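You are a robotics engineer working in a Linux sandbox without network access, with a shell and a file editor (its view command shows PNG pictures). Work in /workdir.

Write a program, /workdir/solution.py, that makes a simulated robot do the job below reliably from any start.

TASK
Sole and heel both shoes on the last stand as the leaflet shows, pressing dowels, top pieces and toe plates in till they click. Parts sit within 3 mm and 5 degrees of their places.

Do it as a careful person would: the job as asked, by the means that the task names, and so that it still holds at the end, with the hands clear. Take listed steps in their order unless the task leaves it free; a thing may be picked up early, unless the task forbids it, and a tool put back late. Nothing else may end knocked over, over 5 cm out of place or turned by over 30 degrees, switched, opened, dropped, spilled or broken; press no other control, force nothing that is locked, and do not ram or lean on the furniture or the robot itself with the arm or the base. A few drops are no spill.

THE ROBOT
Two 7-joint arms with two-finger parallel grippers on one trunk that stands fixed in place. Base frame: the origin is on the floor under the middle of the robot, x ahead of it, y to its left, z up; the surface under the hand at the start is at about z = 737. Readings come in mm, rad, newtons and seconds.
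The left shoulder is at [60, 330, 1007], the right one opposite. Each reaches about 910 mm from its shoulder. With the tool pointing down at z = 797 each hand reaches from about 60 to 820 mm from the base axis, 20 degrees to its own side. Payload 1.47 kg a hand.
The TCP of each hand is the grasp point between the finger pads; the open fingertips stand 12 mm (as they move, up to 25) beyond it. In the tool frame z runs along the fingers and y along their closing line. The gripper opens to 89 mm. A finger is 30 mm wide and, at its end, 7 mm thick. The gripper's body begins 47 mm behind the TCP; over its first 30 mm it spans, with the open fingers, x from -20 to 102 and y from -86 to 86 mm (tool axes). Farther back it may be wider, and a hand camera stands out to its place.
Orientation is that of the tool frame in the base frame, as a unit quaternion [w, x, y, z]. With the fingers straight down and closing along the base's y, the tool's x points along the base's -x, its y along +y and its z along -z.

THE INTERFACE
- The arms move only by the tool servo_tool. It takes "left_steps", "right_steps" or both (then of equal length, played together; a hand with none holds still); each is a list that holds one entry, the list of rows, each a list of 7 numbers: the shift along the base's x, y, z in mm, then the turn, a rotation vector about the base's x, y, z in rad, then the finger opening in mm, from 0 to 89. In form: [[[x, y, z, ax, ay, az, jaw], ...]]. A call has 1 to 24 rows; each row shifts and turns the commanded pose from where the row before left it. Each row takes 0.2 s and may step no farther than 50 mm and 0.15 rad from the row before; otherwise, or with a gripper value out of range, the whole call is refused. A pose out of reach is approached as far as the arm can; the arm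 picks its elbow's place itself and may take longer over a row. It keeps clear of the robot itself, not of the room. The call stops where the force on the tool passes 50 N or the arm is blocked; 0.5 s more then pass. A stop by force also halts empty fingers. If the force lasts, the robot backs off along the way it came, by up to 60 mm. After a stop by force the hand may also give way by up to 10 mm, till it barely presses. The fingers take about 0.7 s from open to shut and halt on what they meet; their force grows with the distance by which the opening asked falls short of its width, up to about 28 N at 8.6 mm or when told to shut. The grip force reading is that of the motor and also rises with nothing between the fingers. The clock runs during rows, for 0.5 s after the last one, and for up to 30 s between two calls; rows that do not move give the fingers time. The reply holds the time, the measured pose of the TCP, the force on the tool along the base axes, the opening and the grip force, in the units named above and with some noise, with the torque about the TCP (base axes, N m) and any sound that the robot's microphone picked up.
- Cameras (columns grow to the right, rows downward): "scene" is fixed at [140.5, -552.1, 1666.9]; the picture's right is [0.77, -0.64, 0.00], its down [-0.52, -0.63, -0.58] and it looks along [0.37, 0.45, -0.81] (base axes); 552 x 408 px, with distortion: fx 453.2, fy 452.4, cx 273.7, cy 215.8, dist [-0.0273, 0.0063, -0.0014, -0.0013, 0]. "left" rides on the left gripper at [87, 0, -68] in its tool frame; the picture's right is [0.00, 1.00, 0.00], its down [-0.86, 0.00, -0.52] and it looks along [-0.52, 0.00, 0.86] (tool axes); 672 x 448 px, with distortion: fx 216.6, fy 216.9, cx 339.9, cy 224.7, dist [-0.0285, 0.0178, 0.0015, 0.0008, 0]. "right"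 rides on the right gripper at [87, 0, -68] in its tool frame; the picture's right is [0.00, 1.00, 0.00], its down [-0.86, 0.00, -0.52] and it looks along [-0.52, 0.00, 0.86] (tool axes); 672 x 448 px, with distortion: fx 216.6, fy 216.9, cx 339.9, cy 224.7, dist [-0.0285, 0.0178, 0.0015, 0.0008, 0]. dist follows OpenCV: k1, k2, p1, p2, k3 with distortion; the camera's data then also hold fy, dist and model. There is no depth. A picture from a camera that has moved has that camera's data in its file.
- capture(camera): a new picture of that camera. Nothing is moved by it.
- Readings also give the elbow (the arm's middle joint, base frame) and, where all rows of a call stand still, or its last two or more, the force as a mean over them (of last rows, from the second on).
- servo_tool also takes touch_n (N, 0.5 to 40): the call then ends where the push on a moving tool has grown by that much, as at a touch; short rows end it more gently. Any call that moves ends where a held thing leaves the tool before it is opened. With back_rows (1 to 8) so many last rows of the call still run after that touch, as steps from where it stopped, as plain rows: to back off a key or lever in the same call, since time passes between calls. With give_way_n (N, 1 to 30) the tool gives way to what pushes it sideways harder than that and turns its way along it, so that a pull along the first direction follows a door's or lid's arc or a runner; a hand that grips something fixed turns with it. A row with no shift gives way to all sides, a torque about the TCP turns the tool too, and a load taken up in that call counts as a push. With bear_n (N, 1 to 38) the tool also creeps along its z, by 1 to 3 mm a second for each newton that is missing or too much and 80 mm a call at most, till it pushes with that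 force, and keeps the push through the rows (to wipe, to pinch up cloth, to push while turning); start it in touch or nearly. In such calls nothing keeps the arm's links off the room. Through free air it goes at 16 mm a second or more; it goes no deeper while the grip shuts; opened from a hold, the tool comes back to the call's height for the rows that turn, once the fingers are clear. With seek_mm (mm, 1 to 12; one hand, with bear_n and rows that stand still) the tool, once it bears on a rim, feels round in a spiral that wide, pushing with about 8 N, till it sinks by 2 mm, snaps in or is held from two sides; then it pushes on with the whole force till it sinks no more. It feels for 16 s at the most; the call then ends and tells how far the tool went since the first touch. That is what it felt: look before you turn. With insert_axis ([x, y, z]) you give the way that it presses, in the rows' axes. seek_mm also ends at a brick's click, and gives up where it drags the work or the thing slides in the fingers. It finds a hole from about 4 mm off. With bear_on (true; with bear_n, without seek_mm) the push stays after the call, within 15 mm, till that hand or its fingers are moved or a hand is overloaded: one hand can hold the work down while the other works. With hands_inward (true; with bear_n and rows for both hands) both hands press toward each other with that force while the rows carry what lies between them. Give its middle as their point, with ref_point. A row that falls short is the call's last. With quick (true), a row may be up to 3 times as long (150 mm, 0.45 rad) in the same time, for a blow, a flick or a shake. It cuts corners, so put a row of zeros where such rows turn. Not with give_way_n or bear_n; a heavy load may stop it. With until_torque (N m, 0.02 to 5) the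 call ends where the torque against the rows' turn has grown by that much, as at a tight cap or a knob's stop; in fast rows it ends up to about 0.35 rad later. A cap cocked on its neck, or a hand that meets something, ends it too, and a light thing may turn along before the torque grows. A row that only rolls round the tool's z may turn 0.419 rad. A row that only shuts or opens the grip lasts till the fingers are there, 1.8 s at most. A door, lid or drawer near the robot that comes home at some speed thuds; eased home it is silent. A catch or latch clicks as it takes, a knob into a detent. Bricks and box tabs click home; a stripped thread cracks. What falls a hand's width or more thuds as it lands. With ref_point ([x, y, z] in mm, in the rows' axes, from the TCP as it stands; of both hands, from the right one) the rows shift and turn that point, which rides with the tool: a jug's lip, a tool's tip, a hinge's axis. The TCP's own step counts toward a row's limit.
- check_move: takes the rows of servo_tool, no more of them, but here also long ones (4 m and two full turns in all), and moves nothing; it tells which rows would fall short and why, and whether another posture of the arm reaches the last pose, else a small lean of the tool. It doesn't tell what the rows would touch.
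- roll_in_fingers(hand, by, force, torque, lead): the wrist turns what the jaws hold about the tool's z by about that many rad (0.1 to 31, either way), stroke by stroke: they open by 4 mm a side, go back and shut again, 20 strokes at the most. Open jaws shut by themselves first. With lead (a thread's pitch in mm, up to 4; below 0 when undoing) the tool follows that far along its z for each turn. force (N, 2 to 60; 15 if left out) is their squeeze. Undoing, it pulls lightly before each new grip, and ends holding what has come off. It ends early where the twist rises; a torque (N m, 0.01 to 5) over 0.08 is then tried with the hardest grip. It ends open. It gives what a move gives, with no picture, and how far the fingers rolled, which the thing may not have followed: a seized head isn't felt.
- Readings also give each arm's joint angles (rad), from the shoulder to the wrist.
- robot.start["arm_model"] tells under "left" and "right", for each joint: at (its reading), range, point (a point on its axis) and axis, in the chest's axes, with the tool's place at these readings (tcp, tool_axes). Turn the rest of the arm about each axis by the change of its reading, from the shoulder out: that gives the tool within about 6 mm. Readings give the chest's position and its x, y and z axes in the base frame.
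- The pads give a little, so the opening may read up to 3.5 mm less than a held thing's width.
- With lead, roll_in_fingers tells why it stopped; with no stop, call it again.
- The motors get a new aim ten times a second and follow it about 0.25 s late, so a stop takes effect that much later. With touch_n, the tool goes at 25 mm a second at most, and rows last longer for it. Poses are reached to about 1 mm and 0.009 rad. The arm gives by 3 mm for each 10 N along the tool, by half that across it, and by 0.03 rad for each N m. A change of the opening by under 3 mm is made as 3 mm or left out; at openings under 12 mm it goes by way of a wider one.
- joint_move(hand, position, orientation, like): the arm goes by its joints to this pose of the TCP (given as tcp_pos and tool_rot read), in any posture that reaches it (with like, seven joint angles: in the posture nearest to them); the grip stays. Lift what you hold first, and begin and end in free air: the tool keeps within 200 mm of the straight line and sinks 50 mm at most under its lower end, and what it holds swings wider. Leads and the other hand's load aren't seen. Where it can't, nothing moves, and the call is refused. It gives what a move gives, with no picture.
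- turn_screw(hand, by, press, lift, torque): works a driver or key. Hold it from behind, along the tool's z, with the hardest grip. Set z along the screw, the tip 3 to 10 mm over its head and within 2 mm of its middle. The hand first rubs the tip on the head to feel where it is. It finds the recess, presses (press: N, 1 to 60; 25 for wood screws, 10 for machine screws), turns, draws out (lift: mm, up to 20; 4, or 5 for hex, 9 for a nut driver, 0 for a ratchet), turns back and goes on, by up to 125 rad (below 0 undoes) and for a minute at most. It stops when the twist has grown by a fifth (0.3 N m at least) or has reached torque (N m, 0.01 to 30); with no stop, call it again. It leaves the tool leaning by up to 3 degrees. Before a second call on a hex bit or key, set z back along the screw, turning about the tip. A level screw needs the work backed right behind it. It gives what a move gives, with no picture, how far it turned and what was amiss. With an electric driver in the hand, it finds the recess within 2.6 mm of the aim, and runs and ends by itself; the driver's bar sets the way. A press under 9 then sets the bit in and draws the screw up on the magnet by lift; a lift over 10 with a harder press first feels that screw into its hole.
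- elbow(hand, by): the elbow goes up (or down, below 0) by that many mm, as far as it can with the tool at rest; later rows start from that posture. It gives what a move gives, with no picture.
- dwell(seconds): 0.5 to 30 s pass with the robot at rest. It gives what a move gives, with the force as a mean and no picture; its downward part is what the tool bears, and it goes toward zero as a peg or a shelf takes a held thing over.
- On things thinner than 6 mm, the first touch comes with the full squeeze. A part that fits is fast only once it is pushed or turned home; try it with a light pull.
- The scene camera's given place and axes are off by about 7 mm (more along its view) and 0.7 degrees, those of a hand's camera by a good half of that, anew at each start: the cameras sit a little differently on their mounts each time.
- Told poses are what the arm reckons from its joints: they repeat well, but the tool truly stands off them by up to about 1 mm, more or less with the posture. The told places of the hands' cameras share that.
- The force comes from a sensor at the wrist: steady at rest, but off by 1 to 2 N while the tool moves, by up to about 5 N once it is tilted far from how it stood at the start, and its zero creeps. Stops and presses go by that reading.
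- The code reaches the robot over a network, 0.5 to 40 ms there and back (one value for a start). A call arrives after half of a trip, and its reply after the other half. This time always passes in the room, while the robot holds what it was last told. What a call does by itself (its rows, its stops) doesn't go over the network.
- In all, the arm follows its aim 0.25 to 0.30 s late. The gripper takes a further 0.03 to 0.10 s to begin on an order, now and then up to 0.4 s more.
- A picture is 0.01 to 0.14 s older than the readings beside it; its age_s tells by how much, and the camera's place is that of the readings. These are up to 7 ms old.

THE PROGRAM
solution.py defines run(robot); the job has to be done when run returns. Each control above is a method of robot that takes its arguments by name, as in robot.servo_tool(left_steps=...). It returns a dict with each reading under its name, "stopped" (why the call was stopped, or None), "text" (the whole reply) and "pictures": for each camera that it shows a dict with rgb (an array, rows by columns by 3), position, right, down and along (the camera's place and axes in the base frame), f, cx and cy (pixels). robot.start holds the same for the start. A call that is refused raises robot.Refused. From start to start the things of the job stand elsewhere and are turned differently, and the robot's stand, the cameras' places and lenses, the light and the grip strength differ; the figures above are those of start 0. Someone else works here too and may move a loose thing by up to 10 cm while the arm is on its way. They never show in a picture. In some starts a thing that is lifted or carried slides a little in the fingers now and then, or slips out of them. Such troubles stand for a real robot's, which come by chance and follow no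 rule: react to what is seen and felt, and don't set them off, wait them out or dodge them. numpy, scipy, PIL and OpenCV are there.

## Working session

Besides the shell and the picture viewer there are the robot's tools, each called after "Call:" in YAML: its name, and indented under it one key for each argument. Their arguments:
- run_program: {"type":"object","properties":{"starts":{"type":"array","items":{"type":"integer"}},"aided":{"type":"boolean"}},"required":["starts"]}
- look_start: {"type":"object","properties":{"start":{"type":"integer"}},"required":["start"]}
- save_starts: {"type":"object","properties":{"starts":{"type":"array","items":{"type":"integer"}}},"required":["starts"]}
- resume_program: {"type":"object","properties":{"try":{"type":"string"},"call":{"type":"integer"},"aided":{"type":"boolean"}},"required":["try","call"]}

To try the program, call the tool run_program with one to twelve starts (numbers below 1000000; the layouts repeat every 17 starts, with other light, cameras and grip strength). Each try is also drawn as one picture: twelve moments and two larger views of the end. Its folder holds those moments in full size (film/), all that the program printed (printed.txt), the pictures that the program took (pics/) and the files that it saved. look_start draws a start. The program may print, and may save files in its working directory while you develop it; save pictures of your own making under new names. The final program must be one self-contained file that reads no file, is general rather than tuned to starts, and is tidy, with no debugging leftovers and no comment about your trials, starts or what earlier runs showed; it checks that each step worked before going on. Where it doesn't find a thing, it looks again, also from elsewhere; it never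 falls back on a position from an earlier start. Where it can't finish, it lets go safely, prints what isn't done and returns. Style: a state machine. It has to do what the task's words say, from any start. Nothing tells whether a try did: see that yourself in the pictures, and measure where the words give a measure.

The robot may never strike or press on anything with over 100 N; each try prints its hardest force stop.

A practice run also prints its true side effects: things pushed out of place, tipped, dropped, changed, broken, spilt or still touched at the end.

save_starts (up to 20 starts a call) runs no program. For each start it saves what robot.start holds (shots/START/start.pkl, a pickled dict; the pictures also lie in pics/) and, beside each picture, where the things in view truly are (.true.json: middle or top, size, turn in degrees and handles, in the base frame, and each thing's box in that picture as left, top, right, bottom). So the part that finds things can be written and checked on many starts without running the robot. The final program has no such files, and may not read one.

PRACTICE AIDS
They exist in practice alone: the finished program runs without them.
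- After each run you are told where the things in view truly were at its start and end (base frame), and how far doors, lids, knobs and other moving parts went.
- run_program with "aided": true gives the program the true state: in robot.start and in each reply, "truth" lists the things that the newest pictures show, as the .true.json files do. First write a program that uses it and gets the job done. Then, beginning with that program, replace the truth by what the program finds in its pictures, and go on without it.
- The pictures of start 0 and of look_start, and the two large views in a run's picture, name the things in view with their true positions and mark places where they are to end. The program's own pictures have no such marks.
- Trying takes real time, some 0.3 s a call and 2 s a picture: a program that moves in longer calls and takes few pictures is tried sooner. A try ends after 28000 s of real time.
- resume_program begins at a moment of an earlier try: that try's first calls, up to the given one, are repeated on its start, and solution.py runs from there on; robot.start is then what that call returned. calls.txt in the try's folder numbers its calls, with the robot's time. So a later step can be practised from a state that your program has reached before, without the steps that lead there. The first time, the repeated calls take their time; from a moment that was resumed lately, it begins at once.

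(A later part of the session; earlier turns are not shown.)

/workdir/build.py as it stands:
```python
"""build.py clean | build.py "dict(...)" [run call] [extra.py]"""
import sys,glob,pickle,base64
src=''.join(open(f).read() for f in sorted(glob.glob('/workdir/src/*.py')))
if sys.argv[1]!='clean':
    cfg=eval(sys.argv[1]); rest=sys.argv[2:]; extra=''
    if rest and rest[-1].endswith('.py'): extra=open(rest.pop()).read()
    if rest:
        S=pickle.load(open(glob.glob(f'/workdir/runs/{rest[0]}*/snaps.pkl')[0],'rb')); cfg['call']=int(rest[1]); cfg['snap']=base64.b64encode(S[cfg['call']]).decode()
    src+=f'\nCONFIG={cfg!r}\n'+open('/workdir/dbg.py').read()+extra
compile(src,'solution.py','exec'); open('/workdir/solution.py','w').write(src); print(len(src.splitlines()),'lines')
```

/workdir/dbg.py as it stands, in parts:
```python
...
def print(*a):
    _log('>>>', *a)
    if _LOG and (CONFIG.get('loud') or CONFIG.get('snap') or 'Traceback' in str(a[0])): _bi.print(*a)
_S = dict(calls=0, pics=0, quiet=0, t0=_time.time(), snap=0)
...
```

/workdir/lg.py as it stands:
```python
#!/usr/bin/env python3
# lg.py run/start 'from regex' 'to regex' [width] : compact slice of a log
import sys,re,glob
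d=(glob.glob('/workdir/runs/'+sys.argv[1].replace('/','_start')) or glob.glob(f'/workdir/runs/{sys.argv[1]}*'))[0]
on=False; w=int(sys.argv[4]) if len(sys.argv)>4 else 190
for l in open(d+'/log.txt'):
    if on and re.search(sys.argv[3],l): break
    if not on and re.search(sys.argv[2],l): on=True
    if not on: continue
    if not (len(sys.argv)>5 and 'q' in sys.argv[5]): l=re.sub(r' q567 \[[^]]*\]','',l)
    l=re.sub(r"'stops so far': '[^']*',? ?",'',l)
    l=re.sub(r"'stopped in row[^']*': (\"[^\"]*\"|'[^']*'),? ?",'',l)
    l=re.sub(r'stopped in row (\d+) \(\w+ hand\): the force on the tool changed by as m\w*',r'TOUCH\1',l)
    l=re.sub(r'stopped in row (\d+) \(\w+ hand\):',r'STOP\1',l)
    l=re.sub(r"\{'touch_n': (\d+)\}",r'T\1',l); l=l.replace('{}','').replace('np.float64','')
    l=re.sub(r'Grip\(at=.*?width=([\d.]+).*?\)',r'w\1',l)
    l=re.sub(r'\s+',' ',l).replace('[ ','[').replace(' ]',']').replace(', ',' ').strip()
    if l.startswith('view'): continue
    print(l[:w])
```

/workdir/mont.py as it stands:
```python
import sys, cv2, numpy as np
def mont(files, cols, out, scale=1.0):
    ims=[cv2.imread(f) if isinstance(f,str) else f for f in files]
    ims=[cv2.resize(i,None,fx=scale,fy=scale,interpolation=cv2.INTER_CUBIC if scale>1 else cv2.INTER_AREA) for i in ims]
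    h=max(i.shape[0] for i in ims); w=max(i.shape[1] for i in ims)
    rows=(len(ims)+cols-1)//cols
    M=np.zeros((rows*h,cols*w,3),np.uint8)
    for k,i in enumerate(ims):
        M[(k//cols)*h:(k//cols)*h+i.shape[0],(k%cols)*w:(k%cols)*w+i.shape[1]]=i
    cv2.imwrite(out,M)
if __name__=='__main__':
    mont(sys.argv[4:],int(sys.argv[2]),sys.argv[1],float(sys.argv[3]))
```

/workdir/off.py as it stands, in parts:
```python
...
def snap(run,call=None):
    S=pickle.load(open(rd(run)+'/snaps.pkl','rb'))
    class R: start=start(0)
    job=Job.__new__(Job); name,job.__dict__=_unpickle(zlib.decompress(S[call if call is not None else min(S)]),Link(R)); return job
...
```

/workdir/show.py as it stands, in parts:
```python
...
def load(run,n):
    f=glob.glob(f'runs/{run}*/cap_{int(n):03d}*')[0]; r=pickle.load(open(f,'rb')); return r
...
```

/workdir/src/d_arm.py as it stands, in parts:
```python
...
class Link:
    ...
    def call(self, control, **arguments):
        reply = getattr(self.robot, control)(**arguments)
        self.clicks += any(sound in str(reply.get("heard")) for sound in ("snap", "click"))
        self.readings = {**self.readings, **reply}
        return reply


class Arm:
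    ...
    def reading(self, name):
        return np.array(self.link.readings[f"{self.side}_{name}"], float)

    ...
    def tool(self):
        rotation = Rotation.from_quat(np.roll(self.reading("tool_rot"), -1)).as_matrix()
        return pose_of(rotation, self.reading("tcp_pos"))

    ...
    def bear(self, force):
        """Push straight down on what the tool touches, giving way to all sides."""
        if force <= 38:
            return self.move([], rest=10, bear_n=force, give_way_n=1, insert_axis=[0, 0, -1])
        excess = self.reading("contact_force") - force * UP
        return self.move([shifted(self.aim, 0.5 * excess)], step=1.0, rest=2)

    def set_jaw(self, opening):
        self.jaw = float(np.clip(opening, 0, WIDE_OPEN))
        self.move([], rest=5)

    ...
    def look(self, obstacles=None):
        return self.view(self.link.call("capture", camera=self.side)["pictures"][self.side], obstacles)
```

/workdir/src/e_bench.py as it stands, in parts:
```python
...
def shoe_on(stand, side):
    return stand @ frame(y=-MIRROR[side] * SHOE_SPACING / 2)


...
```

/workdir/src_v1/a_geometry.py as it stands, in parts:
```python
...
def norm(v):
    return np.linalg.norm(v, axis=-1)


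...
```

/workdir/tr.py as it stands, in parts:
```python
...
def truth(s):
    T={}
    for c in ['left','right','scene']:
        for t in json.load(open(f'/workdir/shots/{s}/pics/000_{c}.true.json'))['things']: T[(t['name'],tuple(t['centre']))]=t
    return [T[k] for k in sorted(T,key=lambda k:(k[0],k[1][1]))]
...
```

View /workdir/start0/pics/000_scene.png

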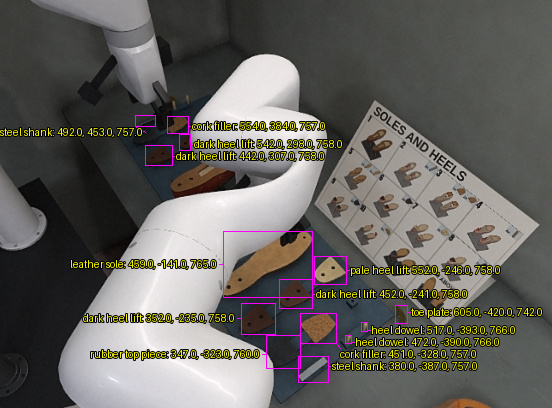

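```bash
cd /workdir && ./sm.py 013/0 -a; ./sm.py 013/2 -a; ./lg.py 013/0 '== plan \[16\]' '== finish' 210
```

```text
# 013_start0 L0 calls 507 pics 84 real 1253 steps 20
  0 shank R #0: | sh 3.0 | seen 0.95 [-1.1 -0.1 -0.9] [0.0 -0.1 0.3] | before -1.1
  1 shank L #57: | sh 3.8 | seen 0.9 [-0.2 -0.5 -0.8] [0.0 -0.0 0.4] | before -0.1
  2 cork filler L #81: | sh 4.8 | seen 0.97 [0.1 0.6 -0.6] [-0.2 -0.0 -0.0] | before -0.1
  3 cork filler R #105: | sh 4.3 | seen 0.88 [-0.4 -0.4 0.8] [-0.0 0.0 -0.5] | before -0.9
  4 dowel R #123: | sh 5.1 | before 5.3 | pressed 1 [-0.5 -0.5 25.] | after -0.5
  5 dowel R #149: | sh 4.9 | before 5.1 | pressed 1 [-0.6 -1.6 20.1] | after -0.5
  6 dowel L #174: | seek 9.5 | sh 3.0 | before 5.9 | pressed 1 [-0.8 1.7 38.2] | after -0.4
  7 dowel L #201: | seek 8.2 | sh 2.2 | before 4.7 | pressed 1 [-0.8 0.5 2.2] | after -1.1
  8 sole L #226: | seek 18.4 | sh -0.1 | seen 0.94 [-0.4 -0.0 0.2] [0.0 0.0 0.1] | before 0.8
  9 sole R #250: | sh -0.0 | seen 0.94 [-0.0 -0.0 0.3] [-0.0 0.2 0.1] | before 0.4
  10 dark lift R #270: | sh 0.9 | seen 0.9 [-0.0 0.5 0.6] [-0.1 0.1 -0.3] | before 0.3
  11 dark lift L #293: | sh 0.3 | seen 0.85 [-0.2 -0.1 -0.1] [0.0 0.0 -0.1] | before 0.2
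  12 pale lift L #314: | sh 0.8 | seen 0.89 [-0.0 -0.2 0.7] [0.2 -0.0 0.0] | before 0.3
  13 pale lift R #335: | sh 0.9 | seen 0.94 [0.0 0.4 0.8] [-0.1 0.0 0.0] | before 0.1
  14 dark lift R #357: | sh 0.5 | seen 0.89 [0.2 0.3 0.3] [-0.2 0.0 -0.6] | before 0.4
  15 dark lift L #380: | sh 0.3 | seen 0.87 [0.0 -0.1 0.1] [0.0 -0.0 -0.2] | before 0.3
  16 top piece L #400: | sh 1.2 | before 1.4 | pressed 1 [-1.1 1.2 25.4] | after 0.2
  17 top piece R #424: | sh 1.9 | before 4.0 | pressed 0 [-1.7 -1. 47.6] | after 3.3 | NOT SEATED
  18 toe plate R #452: | sh 1.2 | before 1.2 | pressed 1 [-1.5 1.3 38.6] | after 0.2
  19 toe plate L #476: | seek 10.7 | sh 1.5 | before 1.4 | pressed 1 [2.7 -0.9 25.1] | after 0.2
  20 [] #505:
# 013_start2 L2 calls 530 pics 90 real 1247 steps 20
  0 shank R #0: | SEARCH | sh 4.1 | seen 0.95 [-1.5 -0.3 -1.1] [-0. -0.0 -0.2] | before -0.2
  1 shank L #64: | sh 4.1 | seen 0.94 [-1.2 -0.0 -1.0] [0.0 -0. -0.9] | before -0.1
  2 cork filler L #83: | sh 4.5 | seen 0.96 [0.0 0.4 -0.8] [-0.2 -0.0 -0.1] | before -0.3
  3 cork filler R #105: | sh 4.1 | seen 0.95 [0.3 0.4 -0.7] [-0.1 0. -0.3] | before -0.7
  4 dowel R #131: | seek 9.2 | sh 3.7 | before 5.7 | pressed 1 [-0.5 0.2 1.8] | after -0.1
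  5 dowel R #160: | sh 5.4 | before 5.6 | pressed 1 [-1.5 0.1 38.8] | after -0.6
  6 dowel L #182: | sh 5.3 | before 6.0 | pressed 1 [-0.7 1.7 38.6] | after -0.4
  7 dowel L #204: | sh 4.0 | before 5.3 | pressed 1 [-0.7 0.2 19.6] | after -0.8
  8 sole L #230: | sh 0.1 | seen 0.95 [0.6 -0.2 0.3] [0.0 0.1 -0.1] | before 0.2
  9 sole R #248: | sh 1.4 | seen 0.95 [-0.5 0.7 0.2] [-0.0 0.0 -0.0] | before 0.4
  10 dark lift R #272: | sh 0.0 | seen 0.91 [-0.3 0.8 0.5] [-0.1 -0.0 -0.2] | before 0.7
  11 dark lift L #295: | sh 0.4 | seen 0.88 [-0.2 -0.1 -0.0] [0.0 0.0 -0.3] | before 0.1
  12 pale lift L #317: | sh 0.6 | seen 0.93 [-0. -0.6 0.7] [0.1 0.0 -0.0] | before 0.1
  13 pale lift R #339: | sh 0.7 | seen 0.94 [0.2 0.1 0.5] [-0.1 0.0 0.2] | before 0.4
  14 dark lift R #361: | sh 0.4 | seen 0.91 [-0.1 0.1 0.4] [-0.1 0.0 -0.] | before 0.5
  15 dark lift L #379: | sh 0.5 | seen 0.9 [0.1 -0.3 0.3] [0.0 0.0 -0.1] | before 0.2
  16 top piece L #404: | sh 1.5 | before 3.6 | pressed 0 [0.2 0.2 46.1] | after 1.3 | NOT SEATED
  17 top piece R #435: | sh 1.8 | before 1.4 | pressed 1 [-1.4 0.1 26.4] | after 0.5
  18 toe plate R #460: | seek 8.2 | sh 4.2 | before 1.6 | pressed 1 [-1.4 0.4 38.] | after 1.1
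  19 toe plate L #488: | Setback: the arm does not get there | Setback: the toe plate is not where it was | SEARCH | sh 1.9 | before -0.3 | pressed 0 [-0.4 0.2 2.4] | after -2.4
  20 [] #529:
== plan [16] top piece left call 400 real 858
plan 0.2s left cost 31 w64.0 pick [450.04 395.1 776.67] yaw -94.7 tilt 180.0 put [415.36 99.57 910.77] yaw -94.0 tilt 180.0
plan 0.2s right cost 54 w64.0 pick [345.99 -322.81 776.89] yaw 86.9 tilt 180.0 put [415.36 99.57 910.77] yaw 86.0 tilt 180.0
== approach [16] top piece left call 400 real 859
#401 t750 l 19 [-15.31 343.96 -89.96] j77 -> [398.0 444.4 830.9] F [-0.1 0.4 0.2] o 77.2 g 0.0
fit top piece v[73] q0.89 s1.00 [436.74 396.18 763.26] yaw -5.3 tilt 0.3 d [0.65 -0.18 0.86] [0.27 -0.12 -0.56]
#403 t752 l 5 [52.59 -49.67 -33.37] j77 -> [450.7 394.0 798.1] F [-0.6 0.6 0.0] o 77.2 g 0.0
fit top piece v[73 74] q0.84 s1.00 [436.71 396.13 763.85] yaw -5.4 tilt 0.3 d [-0.07 -0.1 0.49] [-0.25 0.41 -0.13]
fit top piece v[73 74] q0.83 s1.00 [436.65 396.15 763.79] yaw -5.4 tilt 0.0 d [-0.04 0. 0.] [0.01 0.02 -0.04]
== grasp [16] top piece left call 404 real 864
#405 t754 l 6 [-0.06 0.52 -19.85] j77 T5 -> [450.8 394.9 778.6] F [0.0 0.7 0.2] o 77.2 g 0.0
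#406 t755 l 3 [-0.12 -0.05 -0.35] j77 T5 -> [450.5 395.0 777.9] F [-0.1 0.6 0.4] o 77.2 g 0.0
#407 t757 l 5 [0. 0. 0.] j52 -> [450.5 395.1 778.3] F [0.6 0.8 0.9] o 61.6 g 25.1
#408 t758 l 3 [-0.1 0.28 22.28] j52 -> [450.7 395.7 800.2] F [-0.1 0.6 -0.1] o 61.6 g 25.5
== carry [16] top piece left call 408 real 870
#409 t764 l 24 [-35.29 -295.96 127.45] j52 -> [415.4 99.1 927.8] F [-0.1 0.5 0.2] o 61.6 g 25.3
== align [16] top piece left call 409 real 879
fit top piece v[75] q0.74 s0.64 [401.42 99.88 913.54] yaw -4.2 tilt 0.2 d [-0. -0.07 -0.1] [-0.01 -0.02 -0.12]
fit top piece v[75] q0.75 s0.64 [401.49 100.55 912.95] yaw -4.7 tilt 0.5 d [0.07 0.5 -0.67] [0.4 -0.17 -0.65]
fit sole v[75] q0.87 s0.61 [400.82 100.77 866.11] yaw -4.1 tilt 0.0 d [-0.59 -0.01 0.1] [-0.04 -0.01 -0.13]
== insert [16] top piece left call 410 real 879
#411 t765 l 5 [-0.57 0.67 -13.41] j52 T6 -> [414.4 99.9 914.7] F [-0.2 0.7 0.0] o 63.6 g 27.6
#412 t766 l 3 [0.26 0.08 -0.22] j52 T6 -> [414.7 99.6 914.7] F [-0.3 0.5 -0.3] o 63.6 g 28.0
#413 t768 l 3 [0.08 0.26 -0.22] j52 T6 -> [415.4 100.6 914.4] F [0.2 0.5 -0.3] o 63.6 g 28.0
#414 t769 l 3 [-0.34 -0.34 -0.04] j52 T6 -> [414.6 100.0 913.9] F [-0.3 0.3 -0.1] o 63.6 g 27.9
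#415 t770 l 3 [0.14 0.02 0.26] j52 T6 -> [414.7 99.9 914.0] F [-0.5 0.6 0.0] o 63.6 g 28.0
#416 t772 l 8 [0. 0. -7.5] j52 T4 -> [415.4 99.6 908.5] F [-0.3 0.8 2.2] o 63.6 g 27.8
>>> short top piece 1.2
== release [16] top piece left call 416 real 890
#417 t774 l 5 [0. 0. 0.] j77 -> [414.6 100.3 907.6] F [0.0 0.1 -0.2] o 77.2 g 0.1
#418 t775 l 3 [-0.23 0.27 22.77] j77 -> [414.4 100.4 930.6] F [-0.1 0.1 -0.3] o 77.2 g 0.0
== press [16] top piece left call 418 real 892
#419 t776 l 5 [0.17 -0.5 1.99] j0 -> [415.2 99.6 932.4] F [-0.2 0.3 0.5] o 0.0 g 22.5
#420 t779 l 11 [-0.34 0.16 -20.65] j0 T4 -> [415.2 100.0 919.0] F [-0.2 0.4 1.0] o 0.0 g 22.0 TOUCH9
>>> before 1.4
#421 t781 l 10 [0. 0. 0.] j0 {'bear_n': 14 'give_way_n': 1} -> [415.2 99.9 918.5] F [-1.3 0.7 13.2] o 0.0 g 22.4
#422 t784 l 10 [0. 0. 0.] j0 {'bear_n': 26 'give_way_n': 1} -> [414.6 99.9 917.4] F [-1.1 1.2 25.4] o 0.0 g 21.7 {'heard': 'snap' }
>>> pressed 1 [-1.1 1.2 25.4]
#423 t786 l 10 [0. 0. 0.] j0 {'bear_n': 1 'give_way_n': 1} -> [411.7 102.1 917.8] F [-0.1 0.4 0.3] o 0.0 g 22.6
>>> after 0.2
#424 t787 l 2 [3.07 -2.3 13.79] j0 -> [414.4 99.8 931.4] F [0.0 0.3 0.0] o 0.0 g 22.8
== next_step [16] top piece left call 424 real 905
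== find [17] top piece right call 424 real 905
== plan [17] top piece right call 424 real 905
plan 0.2s right cost 45 w64.0 pick [345.99 -322.81 776.89] yaw 86.9 tilt 180.0 put [406.95 -20.22 909.68] yaw 86.0 tilt 180.0
#425 t791 l 15 [-44.3 230.2 94.05] j0 -> [369.5 329.6 1025.7] F [0.0 0.3 -0.1] o 0.0 g 22.8
== approach [17] top piece right call 425 real 909
#426 t795 r 15 [28.07 -40.55 -192.13] j77 -> [398.6 -371.4 832.0] F [0.1 -0.6 0.4] o 76.8 g 0.0
fit top piece v[76] q0.94 s1.00 [332.16 -321.66 763.] yaw -3.9 tilt 0.6 d [0.09 0.21 0.2] [0.31 0.53 -0.79]
#428 t796 r 5 [-52.15 48.59 -34.91] j77 -> [346.5 -322.6 797.4] F [0.1 -0.6 0.1] o 76.8 g 0.0
fit top piece v[76 77] q0.94 s1.00 [332.77 -321.65 763.59] yaw -3.7 tilt 0.6 d [0.61 0.01 0.6] [-0.54 -0.01 0.16]
fit top piece v[76 77] q0.92 s1.00 [332.67 -321.7 763.52] yaw -3.5 tilt 0.1 d [-0.06 0.02 0.04] [0. 0.06 0.22]
== grasp [17] top piece right call 429 real 913
#430 t798 r 6 [0.18 0.12 -19.54] j77 T5 -> [346.6 -322.0 777.8] F [0.0 -0.8 0.0] o 76.8 g 0.0
#431 t799 r 3 [0.03 -0.34 -0.04] j77 T5 -> [346.8 -322.2 777.9] F [-0.1 -0.5 0.2] o 76.8 g 0.0
#432 t801 r 5 [0. 0. 0.] j52 -> [347.2 -322.3 778.2] F [1.1 -0.7 1.8] o 62.0 g 25.9
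#433 t802 r 3 [0.54 0.26 22.46] j52 -> [346.7 -322.4 800.2] F [-0.1 -0.8 -0.4] o 62.0 g 26.1
== carry [17] top piece right call 433 real 920
#434 t808 r 24 [60.26 302.55 126.65] j52 -> [407.4 -19.8 927.0] F [-0.2 -0.8 -0.4] o 64.0 g 27.5
== align [17] top piece right call 434 real 929
fit top piece v[78] q0.92 s0.68 [393.51 -19.26 912.58] yaw -4.0 tilt 0.4 d [0. -0.09 0.06] [0.06 -0.02 0.05]
fit top piece v[78] q0.92 s0.68 [393.53 -19.77 912.17] yaw -3.9 tilt 0.5 d [0.03 -0.55 -0.33] [0.12 -0.11 0.22]
fit sole v[78] q0.88 s0.62 [392.93 -20.01 864.8] yaw -3.5 tilt 0.1 d [0. 0.08 -0.24] [0.07 0.05 0.48]
== insert [17] top piece right call 435 real 929
#436 t809 r 5 [-0.28 -0.62 -13.81] j52 T6 -> [407.4 -19.8 913.2] F [0.1 -0.6 -0.1] o 64.0 g 27.7
#437 t810 r 3 [-0.27 -0.38 -0.04] j52 T6 -> [407.2 -20.8 912.8] F [0.0 -0.7 -0.2] o 64.0 g 27.9
#438 t812 r 3 [-0.15 0.22 0.2] j52 T6 -> [407.3 -20.6 912.9] F [0.2 -0.7 -0.1] o 64.0 g 27.8
#439 t814 r 8 [0. 0. -7.5] j52 T4 -> [407.0 -20.5 908.0] F [-0.1 -0.3 0.8] o 64.0 g 27.7 TOUCH8
>>> short top piece 1.9
== release [17] top piece right call 439 real 938
#440 t816 r 5 [0. 0. 0.] j77 -> [407.1 -20.8 907.8] F [0.1 -0.6 0.3] o 76.8 g 0.0
#441 t817 r 3 [0.1 -0.3 21.8] j77 -> [407.3 -20.8 929.7] F [0.0 -0.7 0.1] o 76.8 g 0.0
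== press [17] top piece right call 441 real 941
#442 t818 r 5 [-0.16 -0.14 0.46] j0 -> [406.7 -21.3 930.4] F [0.0 -0.5 0.3] o 0.0 g 22.1
#443 t820 r 11 [0.19 0.29 -20.11] j0 T4 -> [407.0 -20.9 920.3] F [0.2 -0.5 0.6] o 0.0 g 21.9 TOUCH9
>>> before 4.0
#444 t823 r 10 [0. 0. 0.] j0 {'bear_n': 14 'give_way_n': 1} -> [407.7 -20.0 919.8] F [-1.1 -0.8 13.9] o 0.0 g 21.7
#445 t826 r 10 [0. 0. 0.] j0 {'bear_n': 26 'give_way_n': 1} -> [407.9 -19.6 919.5] F [-0.8 -1.7 25.3] o 0.0 g 22.0
#446 t828 r 10 [0. 0. 0.] j0 {'bear_n': 38 'give_way_n': 1} -> [407.4 -19.2 918.9] F [-2.2 -2.2 38.4] o 0.0 g 22.4
#447 t830 r 5 [-1.1 -1.1 -1.8] j0 -> [407.0 -19.5 918.9] F [-0.9 -1.0 40.8] o 0.0 g 21.6
#448 t831 r 5 [-0.45 -0.5 -2.1] j0 -> [406.9 -19.5 918.8] F [-1.9 -1.9 44.3] o 0.0 g 22.3
#449 t833 r 5 [-0.95 -0.95 -1.85] j0 -> [406.7 -19.6 918.8] F [-1.5 -1.1 45.2] o 0.0 g 21.8
#450 t834 r 4 [-0.75 -0.55 -1.4] j0 -> [406.2 -19.8 918.7] F [-1.7 -1.0 47.6] o 0.0 g 22.0
>>> pressed 0 [-1.7 -1. 47.6]
#451 t836 r 10 [0. 0. 0.] j0 {'bear_n': 1 'give_way_n': 1} -> [400.6 -24.8 919.6] F [0.5 -0.7 1.0] o 0.0 g 22.7
>>> after 3.3
#452 t837 r 2 [6.34 3.86 10.66] j0 -> [406.8 -20.6 930.1] F [0.0 -0.9 0.1] o 0.0 g 22.2
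>>> NOT SEATED
== next_step [17] top piece right call 452 real 1042
== find [18] toe plate right call 452 real 1042
== plan [18] toe plate right call 452 real 1042
plan 0.2s left cost 47 w20.7 pick [599.81 499.96 771.56] yaw -55.5 tilt 180.0 put [602.18 -38.05 909.23] yaw -94.0 tilt 180.0
plan 0.0s None
#453 t842 r 19 [-36.7 -309.4 95.35] j0 -> [370.1 -330.5 1025.5] F [0.1 -0.7 0.3] o 0.0 g 21.0
== approach [18] toe plate right call 453 real 1045
#454 t846 l 17 [159.4 176.59 -198.74] j34 -> [529.9 505.1 826.7] F [-0.4 0.4 0.2] o 34.1 g 0.1
fit toe plate v[79] q0.93 s1.00 [598.94 499.11 752.23] yaw 34.5 tilt 0.6 d [-0.06 -0.27 -0.06] [0.2 0.54 0.03]
#456 t848 l 5 [70.24 -5.56 -35.2] j34 -> [599.8 498.9 791.3] F [0.1 0.7 0.2] o 34.1 g 0.1
fit toe plate v[79 80] q0.92 s1.00 [598.72 498.02 753.39] yaw 31.9 tilt 0.4 d [-0.19 -1.14 1.17] [-0.25 -0.11 -2.63]
fit toe plate v[79 80] q0.92 s1.00 [598.73 498. 753.45] yaw 31.9 tilt 0.0 d [0.02 -0.02 0.07] [0.01 0.01 -0.02]
== grasp [18] toe plate right call 457 real 1050
#458 t849 l 6 [-0.35 -0.63 -18.64] j34 T5 -> [599.8 498.7 773.1] F [-0.3 0.6 0.7] o 34.1 g 0.0
#459 t851 l 5 [0. 0. 0.] j9 -> [599.8 498.8 773.2] F [-0.3 0.7 0.9] o 20.8 g 27.9
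#460 t852 l 3 [0.22 0.28 22.46] j9 -> [599.9 499.3 795.5] F [-0.1 0.6 0.2] o 20.8 g 27.4
== carry [18] toe plate right call 460 real 1054
#461 t858 l 24 [1.5 -345.29 137.18] j9 -> [601.7 153.2 932.3] F [-0.1 0.5 0.1] o 20.8 g 27.5
#462 t861 l 13 [0.83 -191.83 0.] j9 -> [602.3 -38.5 932.6] F [-0.1 0.5 -0.3] o 20.8 g 27.5
== align [18] toe plate right call 462 real 1063
fit toe plate v[81] q0.75 s0.47 [601.42 -38.51 912.84] yaw -4.0 tilt 0.4 d [-0.02 -0.11 -0.11] [0.03 -0.01 0.14]
fit toe plate v[81] q0.90 s0.50 [601.13 -38.27 912.16] yaw -5.1 tilt 1.7 d [-0.32 0.17 -0.8] [1.52 0.11 -0.94]
fit sole v[81] q0.89 s0.58 [391.88 -18.67 866.36] yaw -3.8 tilt 0.0 d [-1.15 0.75 0.32] [-0. 0.01 0.14]
== insert [18] toe plate right call 463 real 1063
#464 t862 l 5 [-0.87 1.86 -12.36] j9 T6 -> [602.1 -36.8 920.2] F [-0.3 0.5 0.2] o 20.8 g 28.0
#465 t864 l 3 [-0.42 0.26 0.05] j9 T6 -> [601.7 -36.4 920.5] F [-0.4 0.5 0.4] o 20.8 g 28.5
#466 t866 l 8 [0. 0. -7.5] j9 T4 -> [601.3 -36.2 912.5] F [0.3 0.4 0.3] o 20.8 g 28.0
#467 t867 l 6 [0. 0. -10.] j9 T8 -> [601.8 -36.9 907.0] F [0.5 -0.5 5.3] o 20.8 g 27.4
>>> short toe plate 1.2
== release [18] toe plate right call 467 real 1076
#468 t870 l 5 [0. 0. 0.] j34 -> [601.9 -37.0 907.1] F [-0.2 0.4 0.3] o 33.5 g 0.0
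#469 t871 l 3 [0.5 -0.63 26.32] j34 -> [601.7 -37.4 929.8] F [0.2 0.8 0.4] o 33.5 g 0.1
== press [18] toe plate right call 469 real 1084
#470 t872 l 5 [-0.76 0.16 -5.29] j0 -> [601.2 -36.2 924.0] F [-0.1 0.3 0.4] o 0.0 g 22.7
#471 t875 l 11 [-0.05 -0.51 -20.15] j0 T4 -> [601.5 -36.7 911.0] F [-0.2 0.9 1.1] o 0.0 g 22.4 TOUCH11
>>> before 1.2
#472 t877 l 10 [0. 0. 0.] j0 {'bear_n': 14 'give_way_n': 1} -> [601.7 -37.0 910.8] F [-0.2 0.9 14.0] o 0.0 g 21.7
#473 t880 l 10 [0. 0. 0.] j0 {'bear_n': 26 'give_way_n': 1} -> [601.7 -36.9 910.6] F [-0.7 1.2 26.2] o 0.0 g 22.5
#474 t882 l 10 [0. 0. 0.] j0 {'bear_n': 38 'give_way_n': 1} -> [601.3 -36.7 909.7] F [-1.5 1.3 38.6] o 0.0 g 22.0 {'heard': 'snap' }
>>> pressed 1 [-1.5 1.3 38.6]
#475 t885 l 10 [0. 0. 0.] j0 {'bear_n': 1 'give_way_n': 1} -> [599.1 -34.5 910.0] F [-0.8 0.6 1.1] o 0.0 g 22.7
>>> after 0.2
#476 t886 l 2 [2.04 -2.34 13.81] j0 -> [601.3 -37.0 923.7] F [0.1 0.7 0.0] o 0.0 g 22.4
== next_step [18] toe plate right call 476 real 1106
== find [19] toe plate left call 476 real 1106
== plan [19] toe plate left call 476 real 1106
plan 0.0s right cost 161 w39.5 pick [616.28 -425.13 770.05] yaw 152.7 tilt 177.0 put [597.81 90.97 912.39] yaw 176.0 tilt 132.0
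#477 t891 l 24 [-231.2 367. 101.75] j0 -> [370.3 330.3 1024.7] F [-0.3 0.9 0.4] o 0.0 g 22.9
#478 t892 l 1 [0. 0. 0.] j0 -> [370.6 330.2 1024.8] F [-0.2 0.6 0.4] o 0.0 g 22.8
== approach [19] toe plate left call 478 real 1110
#479 t897 r 23 [274.26 -43.5 -188.01] j52 -> [645.7 -374.2 837.9] F [-0.2 -0.8 -0.3] o 52.4 g 0.1
fit toe plate v[82] q0.95 s1.00 [608.09 -422.19 746.82] yaw -31.0 tilt 48.9 d [-0.56 0.33 0.11] [-0.06 -0.1 -0.45]
#481 t899 r 5 [-29.32 -49.87 -47.75] j52 -> [615.6 -424.5 790.0] F [-0.2 -1.0 0.1] o 52.4 g 0.0
fit toe plate v[82 83] q0.77 s1.00 [607.25 -420.8 747.86] yaw -31.7 tilt 55.8 d [-1.06 1.51 1.15] [3.2 6.13 -0.12]
== grasp [19] toe plate left call 482 real 1116
#483 t900 r 6 [1.34 -0.4 -19.97] j52 T5 -> [617.0 -424.6 770.7] F [-0.4 -0.6 0.0] o 52.4 g 0.0
#484 t902 r 3 [0.15 -0.08 -0.37] j52 T5 -> [616.5 -424.7 769.8] F [-0.2 -0.8 -0.1] o 52.4 g 0.0
#485 t903 r 3 [0.45 -0.02 0.17] j52 T5 -> [617.8 -425.2 770.1] F [-0.4 -0.7 0.0] o 52.4 g 0.1
#486 t904 r 3 [-0.33 0.28 -0.01] j52 T5 -> [617.3 -424.5 770.4] F [-0.1 -0.8 -0.1] o 52.4 g 0.0
#487 t906 r 5 [0. 0. 0.] j28 -> [617.2 -424.5 770.3] F [0.0 -0.8 -0.1] o 40.0 g 27.5
#488 t907 r 3 [-0.05 0.23 22.21] j28 -> [616.9 -424.4 792.4] F [-0.4 -0.8 -0.4] o 40.0 g 27.6
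== carry [19] toe plate left call 488 real 1121
#489 t912 r 24 [-12.67 336.9 166.04] j28 -> [605.1 -87.1 959.0] F [0.9 -0.9 -0.3] o 40.0 g 27.9
#490 t915 r 12 [-6.71 178.36 -25.] j28 -> [599.2 91.0 933.8] F [1.8 -0.9 0.0] o 40.0 g 27.4
== align [19] toe plate left call 490 real 1128
fit toe plate v[84] q0.89 s0.81 [611.9 90. 911.93] yaw -4.4 tilt 0.4 d [-0.01 0. -0.43] [0.45 0.05 -0.33]
fit toe plate v[84] q0.95 s0.81 [612.22 89.97 912.16] yaw -4.6 tilt 1.1 d [0.33 -0.02 -0.18] [0.62 -0.75 -0.46]
fit sole v[84] q0.92 s0.42 [400.77 100.09 865.07] yaw -4.1 tilt 0.2 d [-0.63 -0.56 -0.22] [-0.05 0.2 -0.11]
== insert [19] toe plate left call 491 real 1129
#492 t917 r 5 [-1.53 -0.68 -13.85] j28 T6 -> [597.3 90.4 919.9] F [1.7 -0.8 0.2] o 40.0 g 28.3
#493 t919 r 8 [0. 0. -7.5] j28 T4 -> [597.5 90.4 916.0] F [1.4 -0.7 1.0] o 40.0 g 28.1 TOUCH8
#494 t921 r 7 [-0.5 -0.13 -13.7] j28 T8 -> [597.2 90.5 915.9] F [1.0 -0.8 1.2] o 40.0 g 28.0 TOUCH5
#495 t922 r 7 [-0.2 -0.23 -13.6] j28 T8 -> [597.6 91.3 916.0] F [1.2 -1.0 0.9] o 40.0 g 27.9 TOUCH5
>>> seek 10.7
#496 t930 r 3 [0. 0. 0.] j28 {'bear_n': 10 'seek_mm': 5} -> [592.9 90.6 906.8] F [2.3 -0.6 1.6] o 40.0 g 27.8 STOP3 it sank and bears again or is held fro {'the right tool went since the first touch': [-4.7 -0.
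#497 t932 r 10 [0. 0. 0.] j28 {'bear_n': 1 'give_way_n': 1} -> [592.9 90.3 906.8] F [1.6 -1.0 2.6] o 40.0 g 28.0
>>> short toe plate 1.5
== release [19] toe plate left call 497 real 1213
#498 t934 r 5 [0. 0. 0.] j52 -> [592.9 90.6 905.5] F [1.9 -0.8 0.5] o 52.0 g 0.0
#499 t935 r 3 [0. 0.3 20.7] j52 -> [593.4 90.8 926.8] F [1.9 -1.1 0.2] o 52.0 g 0.1
== press [19] toe plate left call 499 real 1221
#500 t937 r 5 [3.59 -0.47 -2.6] j0 -> [597.2 90.9 924.5] F [1.6 -0.7 0.3] o 0.0 g 22.5
#501 t939 r 10 [-0.56 -0.62 -19.68] j0 T4 -> [596.4 90.0 912.3] F [1.7 -0.9 0.9] o 0.0 g 22.5 TOUCH10
>>> before 1.4
#502 t942 r 10 [0. 0. 0.] j0 {'bear_n': 14 'give_way_n': 1} -> [596.5 90.1 911.8] F [1.4 -1.4 13.3] o 0.0 g 22.0
#503 t944 r 10 [0. 0. 0.] j0 {'bear_n': 26 'give_way_n': 1} -> [595.5 90.1 910.6] F [2.7 -0.9 25.1] o 0.0 g 22.0 {'heard': 'snap' }
>>> pressed 1 [2.7 -0.9 25.1]
#504 t947 r 10 [0. 0. 0.] j0 {'bear_n': 1 'give_way_n': 1} -> [593.9 88.1 911.1] F [1.8 -0.8 1.2] o 0.0 g 22.2
>>> after 0.2
#505 t948 r 2 [2.59 2.03 13.8] j0 -> [596.8 90.0 925.4] F [1.6 -0.6 0.2] o 0.0 g 23.0
== next_step [19] toe plate left call 505 real 1247
```

```bash
cd /workdir && ls runs/013_start0 | grep -v view_ ; cat tr.py; cat z.py; python3 - <<'E'
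from tr import *
import json,glob
for f in glob.glob('shots/0/**/*.true.json',recursive=True):
    d=json.load(open(f))
    L=d if isinstance(d,list) else d.get('things',d)
    for t in L:
        if 'toe' in t['name'] or 'shoe' in t['name']: print(f,t)
E
```

```text
calls.txt
film
film.png
fits.pkl
log.txt
pics
printed.txt
snaps.pkl
solution.py
import json,pickle
def truth(s):
    T={}
    for c in ['left','right','scene']:
        for t in json.load(open(f'/workdir/shots/{s}/pics/000_{c}.true.json'))['things']: T[(t['name'],tuple(t['centre']))]=t
    return [T[k] for k in sorted(T,key=lambda k:(k[0],k[1][1]))]
def start(s): return pickle.load(open(f'/workdir/shots/{s}/start.pkl','rb'))
# z.py scale x0 y0 x1 y1 cols run:n ...   zoomed crops; suffix m = show mask, - = no overlay
from off import *
sc=float(sys.argv[1]); x0,y0,x1,y1,cols=map(int,sys.argv[2:7]); ims=[]
for a in sys.argv[7:]:
    if ':' in a: run,a=a.split(':')
    v=view(run,a.rstrip('-m')); im=v.rgb[y0:y1,x0:x1,::-1]
    im=cv2.resize((255*(im/255)**0.7).astype(np.uint8),None,fx=sc,fy=sc,interpolation=cv2.INTER_CUBIC)
    if 'm' in a:
        m=cv2.resize(v.clear[y0:y1,x0:x1],None,fx=sc,fy=sc)>0.5
        cv2.drawContours(im,cv2.findContours(np.uint8(m),cv2.RETR_LIST,cv2.CHAIN_APPROX_NONE)[0],-1,(255,255,0),1)
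    if '-' not in a:
        for k,ns,pose in pickle.load(open(rd(run)+'/fits.pkl','rb')):
            if v.n in ns: draw(im,v,SH[k],pose,(0,255,0),sc,(x0,y0))
    cv2.putText(im,f'{run}:{a}',(5,20),0,0.6,(0,255,255),2); ims.append(im)
mont(ims,cols,'v/a.png')
shots/0/pics/000_scene.true.json {'name': 'toe plate', 'centre': [605.0, -420.0, 742.0], 'size': [21.0, 40.0, 16.0], 'yaw': -34.0, 'tilt': 49, 'foot_top_z': [728.0, 757.0], 'box': [395, 305, 407, 323]}
shots/0/pics/000_right.true.json {'name': 'toe plate', 'centre': [605.0, -420.0, 742.0], 'size': [21.0, 40.0, 16.0], 'yaw': -34.0, 'tilt': 49, 'foot_top_z': [728.0, 757.0], 'box': [238, 238, 256, 248]}
shots/0/pics/000_left.true.json {'name': 'toe plate', 'centre': [605.0, -420.0, 742.0], 'size': [21.0, 40.0, 16.0], 'yaw': -34.0, 'tilt': 49, 'foot_top_z': [728.0, 757.0], 'box': [115, 241, 137, 250]}
```

```bash
cd /workdir && python3 off.py 2 1 013/0:82 83 84 81
```

```text
(no output)
```

View /workdir/v/a.png

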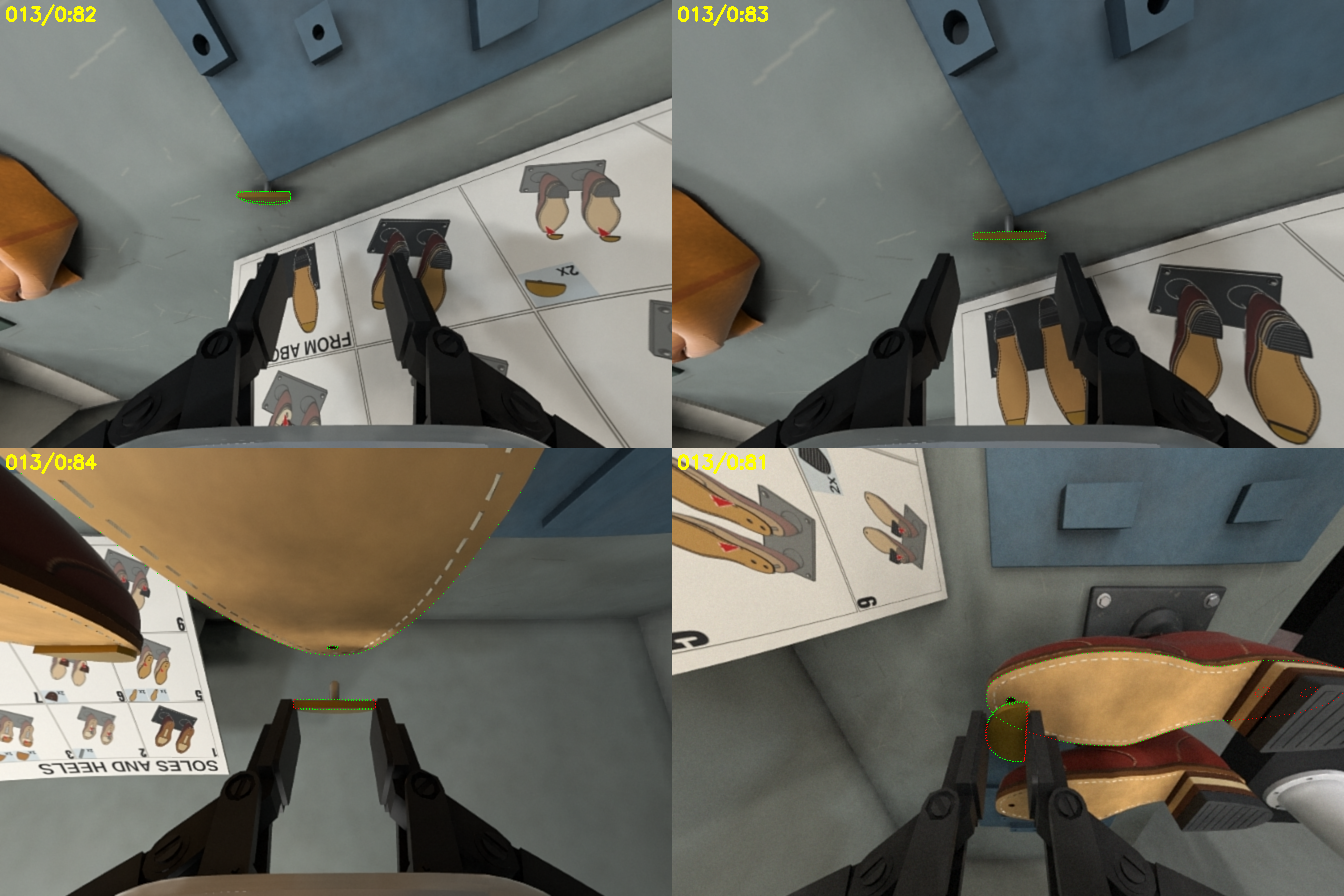

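```bash
cd /workdir && cat > x4.py <<'E'
def tt(self,name,tag):
    v=self.look()
    print(tag,self.arm.tool[:3,3],self.arm.reading('contact_force'),self.arm.opening,[(t['centre'],t['yaw'],t['tilt'],t['foot_top_z']) for t in _S.get('truth',[]) if name in t['name'] and norm(np.array(t['centre'])-self.arm.tool[:3,3])<90])
def ramp(arm,to,by):
    n=int(abs(to-arm.jaw)/by)+1
    rows=[[0,0,0,0,0,0,float(j)] for j in np.linspace(arm.jaw,to,n+1)[1:]]; arm.jaw=to
    arm.link.call('servo_tool',**{arm.side+'_steps':[rows+rows[-1:]]})
def probe(self, f):
    arm=self.arm
    f(self); tt(self,'top','inserted')
    for j in (56,60,64,68,77):
        arm.set_jaw(j); tt(self,'top',f'jaw {j}')
    for k in range(2):
        arm.set_jaw(52); tt(self,'top','shut')
        arm.set_jaw(77); tt(self,'top','opened')
    arm.set_jaw(52); tt(self,'top','shut')
    for F in (14,26,38):
        arm.bear(F); tt(self,'top',f'bear {F} {self.link.clicks}')
        if self.link.clicks: break
    arm.set_jaw(77); tt(self,'top','opened')
E
python3 build.py "dict(hook=dict(insert='probe'))" 013_start0 435 x4.py
```

```text
1605 lines
```

Call:
resume_program:
  try: "013_start0"
  call: 435
  aided: true

```text
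start 0: the program ran to its end; ended at 839 s after 31 calls; force stops 0; side effects: none; picture: runs/015_start0/film.png
truly, at the start (base frame, mm): steel shank middle [380.0, -387.0, 757.0], turned -3.0 degrees; cork filler middle [451.0, -328.0, 757.0], turned -3.0 degrees; leather sole middle [459.0, -141.0, 765.0], turned -3.0 degrees; dark heel lift middle [352.0, -235.0, 758.0], turned -3.0 degrees; pale heel lift middle [552.0, -246.0, 758.0], turned -3.0 degrees; dark heel lift middle [452.0, -241.0, 758.0], turned -3.0 degrees; steel shank middle [492.0, 453.0, 757.0], turned -5.0 degrees; cork filler middle [554.0, 384.0, 757.0], turned -5.0 degrees; leather sole middle [708.0, 156.0, 757.0], turned 176.0 degrees; dark heel lift middle [442.0, 307.0, 758.0], turned -5.0 degrees; pale heel lift middle [641.0, 288.0, 758.0], turned -5.0 degrees; dark heel lift middle [542.0, 298.0, 758.0], turned -5.0 degrees; heel dowel middle [472.0, -390.0, 766.0], turned -3.0 degrees; heel dowel middle [517.0, -393.0, 766.0], turned -3.0 degrees; rubber top piece middle [347.0, -323.0, 760.0], turned -3.0 degrees; toe plate middle [605.0, -420.0, 742.0], turned -34.0 degrees
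truly, at the end (base frame, mm): leather sole middle [495.0, -26.0, 871.0], turned -4.0 degrees; dark heel lift middle [408.0, -20.0, 881.0], turned -4.0 degrees; pale heel lift middle [408.0, -20.0, 875.0], turned -4.0 degrees; dark heel lift middle [408.0, -20.0, 869.0], turned -4.0 degrees; leather sole middle [503.0, 93.0, 871.0], turned -4.0 degrees; dark heel lift middle [415.0, 99.0, 869.0], turned -4.0 degrees; pale heel lift middle [415.0, 100.0, 875.0], turned -4.0 degrees; dark heel lift middle [415.0, 100.0, 881.0], turned -4.0 degrees; rubber top piece middle [407.0, -20.0, 889.0], turned -3.0 degrees; toe plate middle [605.0, -420.0, 742.0], turned -34.0 degrees; rubber top piece middle [415.0, 100.0, 889.0], turned -4.0 degrees; toe plate middle [600.0, 499.0, 745.0], turned 32.0 degrees; parts board middle [453.0, -249.0, 754.0], turned -93.0 degrees; parts board middle [544.0, 306.0, 754.0], turned -95.0 degrees; leaflet middle [755.0, -291.0, 870.0], turned -93.0 degrees
short top piece 2.0
inserted [407.2 -20.3 908.1] [ 0.  -0.5  0.7] 64.0 [([407.0, -20.0, 890.0], -4.0, 0, [886.0, 895.0])]
jaw 56 [407.2 -20.3 908.1] [-0.1 -0.5  0.6] 64.0 [([407.0, -20.0, 890.0], -4.0, 0, [886.0, 895.0])]
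jaw 60 [407.2 -20.3 908.1] [-0.1 -0.5  0.2] 64.0 [([407.0, -20.0, 890.0], -4.0, 0, [886.0, 895.0])]
jaw 64 [407.2 -20.4 908.1] [ 0.1 -0.5  0.1] 64.0 [([407.0, -20.0, 890.0], -3.0, 0, [886.0, 895.0])]
jaw 68 [407.2 -20.4 908.1] [ 0.1 -0.6  0.1] 68.0 [([407.0, -20.0, 890.0], -3.0, 0, [886.0, 895.0])]
jaw 77 [407.2 -20.4 908.1] [ 0.1 -0.7  0.2] 77.2 [([407.0, -20.0, 890.0], -3.0, 0, [886.0, 895.0])]
shut [407.2 -20.4 908.3] [ 0.1 -0.8  0.6] 64.0 [([407.0, -20.0, 890.0], -3.0, 0, [886.0, 895.0])]
opened [407.2 -20.3 908.3] [ 0.1 -0.7  0. ] 76.8 [([407.0, -20.0, 890.0], -3.0, 0, [886.0, 895.0])]
shut [407.1 -20.3 908.5] [-0.1 -0.8  0.7] 64.0 [([407.0, -20.0, 890.0], -3.0, 0, [886.0, 895.0])]
opened [407.2 -20.3 908. ] [ 0.1 -0.8  0.4] 76.8 [([407.0, -20.0, 890.0], -3.0, 0, [886.0, 895.0])]
shut [407.2 -20.3 908.2] [ 0.  -0.6  0.8] 64.0 [([407.0, -20.0, 890.0], -3.0, 1, [886.0, 895.0])]
bear 14 0 [407.4 -20.2 907.9] [-0.8 -1.9 13.9] 64.0 [([407.0, -20.0, 890.0], -3.0, 0, [886.0, 895.0])]
bear 26 1 [406.8 -20.4 906.8] [-0.3 -0.4 24.9] 64.0 [([407.0, -20.0, 889.0], -3.0, 0, [885.0, 893.0])]
opened [406.8 -20.4 906.8] [-0.1 -0.7  0.2] 77.2 [([407.0, -20.0, 889.0], -3.0, 0, [885.0, 893.0])]
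calls 466 pics 14 real 36
```

```bash
cd /workdir && ./lg.py 013/2 '== plan \[19\]' '== grasp \[19\]' 230 q; python3 - <<'E'
from off import *
j=snap('013/2',488)
print(ps(j.bench.stand)); print(ps(shoe_on(j.bench.stand,'left'))); print(ps(j.bench.leaflet))
for t in truth(2): 
    if 'toe' in t['name'] or 'leaf' in t['name'] or 'shoe' in t['name'] or 'stand' in t['name']: print(t)
E
python3 off.py 2 1 013/2:84 85- 86- 87-
```

```text
== plan [19] toe plate left call 488 real 1076
plan 0.1s left cost 49 w20.7 pick [669.91 55.63 778.48] yaw 7.2 tilt 180.0 put [606.13 24.18 916.51] yaw -88.2 tilt 180.0
#489 t907 r 19 [-233.8 -225.8 98.04] j0 -> [369.5 -329.4 1030.8] F [0.6 0.7 -0.7] o 0.0 g 22.7 q567 [-6. 77. 6.]
== approach [19] toe plate left call 489 real 1079
#490 t913 l 24 [268.02 -308.32 0.] j34 -> [636.8 22.4 1031.7] F [0.2 -0.4 0.3] o 34.0 g 0.0 q567 [-5. 93. 37.]
#491 t915 l 8 [39.47 -21.05 -183.34] j34 -> [677.3 1.1 848.4] F [0.4 0.3 0.0] o 34.0 g 0.0 q567 [-5. 72. 37.]
fit toe plate v[84] q0.88 s1.00 [666.61 55.54 758.18] yaw 95.9 tilt 0.7 d [-3.37 0.89 -1.02] [-0.26 -0.66 -1.31]
#493 t917 l 5 [-11.24 55.6 -50.95] j34 -> [666.8 52.8 805.6] F [0.8 -4.2 10.2] o 34.0 g 0.1 q567 [-5. 59. 33.]
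#494 t918 l 2 [-0.74 3.9 -8.15] j34 -> [666.7 53.1 805.6] F [2.0 -8.2 17.9] o 34.0 g 0.0 q567 [-5. 59. 33.]
#495 t919 l 2 [-0.64 3.6 -8.15] j34 -> [667.1 53.0 805.7] F [3.5 -12.3 25.8] o 34.0 g 0.1 q567 [-5. 59. 33.]
>>> Setback: the arm does not get there
== recover [19] toe plate left call 495 real 1099
== find [19] toe plate left call 495 real 1099
== plan [19] toe plate left call 495 real 1099
plan 0.1s left cost 49 w20.7 pick [669.91 55.63 778.48] yaw 7.2 tilt 180.0 put [606.13 24.18 916.51] yaw -88.2 tilt 180.0
== approach [19] toe plate left call 495 real 1099
#496 t920 l 5 [9.69 -51.97 42.76] j34 -> [674.0 13.0 823.9] F [0.0 -0.4 -0.3] o 34.0 g 0.0 q567 [-6. 65. 36.]
#497 t922 l 2 [2.79 -11.97 24.56] j34 -> [677.0 0.4 848.7] F [0.0 0.0 -0.3] o 34.0 g 0.2 q567 [-5. 73. 38.]
fit toe plate v[85] q0.00 s1.00 [670.03 54.64 759.2] yaw 97.2 tilt 0.0 d [0. 0. 0.] [0. 0. -0.]
>>> Setback: the toe plate is not where it was
== recover [19] toe plate left call 498 real 1107
== find [19] toe plate left call 498 real 1107
== search [19] toe plate left call 498 real 1107
#499 t928 l 24 [9. 79.41 24.88] j89 -> [684.9 81.3 872.8] F [0.3 0.3 -0.2] o 88.4 g 0.1 q567 [-13. 76. -94.]
#500 t929 l 3 [0. 0. -25.12] j89 -> [685.3 80.6 848.6] F [0.3 0.2 0.1] o 88.4 g 0.0 q567 [-13. 73. -94.]
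#502 t931 l 7 [-8.98 42. -23.2] j89 -> [676.1 122.7 825.2] F [0.3 0.4 0.8] o 88.4 g 0.1 q567 [10. 53. -87.]
locate toe plate v[86 87] 0.2s [717.34 132.77 746.07] yaw -88.3 tilt 0.0
== find [19] toe plate left call 503 real 1114
== plan [19] toe plate left call 503 real 1114
plan 0.1s left cost 58 w39.5 pick [717.24 136.11 766.14] yaw -88.3 tilt 172.0 put [601.79 24.04 917.31] yaw 1.8 tilt 172.0
== approach [19] toe plate left call 503 real 1114
#504 t934 l 10 [67.75 57.85 1.68] j52 -> [743.4 179.9 826.4] F [0.0 0.2 -0.4] o 52.4 g 0.1 q567 [-20. 76. -67.]
fit toe plate v[88] q0.89 s1.00 [716.13 133.31 745.9] yaw -88.4 tilt 0.4 d [-1.21 0.53 -0.15] [-0.42 0.09 -0.02]
#506 t936 l 5 [-27.22 -45.75 -40.62] j52 -> [716.3 134.1 785.5] F [0.0 -0.4 -0.2] o 52.4 g 0.1 q567 [-21. 69. -61.]
fit toe plate v[88 89] q0.90 s1.00 [716.88 132.81 748.88] yaw -88.6 tilt 10.7 d [0.76 -0.83 3.2] [-10.26 -0.57 -0.23]
fit toe plate v[88 89] q0.72 s1.00 [717.11 131.9 750.68] yaw -88.2 tilt 0.0 d [0.22 -0.56 1.57] [-0.03 -0.01 0.35]
>>> [397.94 -46.45 866.64] yaw 1.6 tilt 0.0
>>> [396.26  13.53 866.64] yaw 1.6 tilt 0.0
>>> [ 697.43 -299.74  748.16] yaw 1.8 tilt 60.1
>>> {'name': 'toe plate', 'centre': [633.0, -524.0, 748.0], 'size': [21.0, 40.0, 16.0], 'yaw': -65.0, 'tilt': 49, 'foot_top_z': [733.0, 763.0], 'box': [373, 274, 380, 285]}
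```

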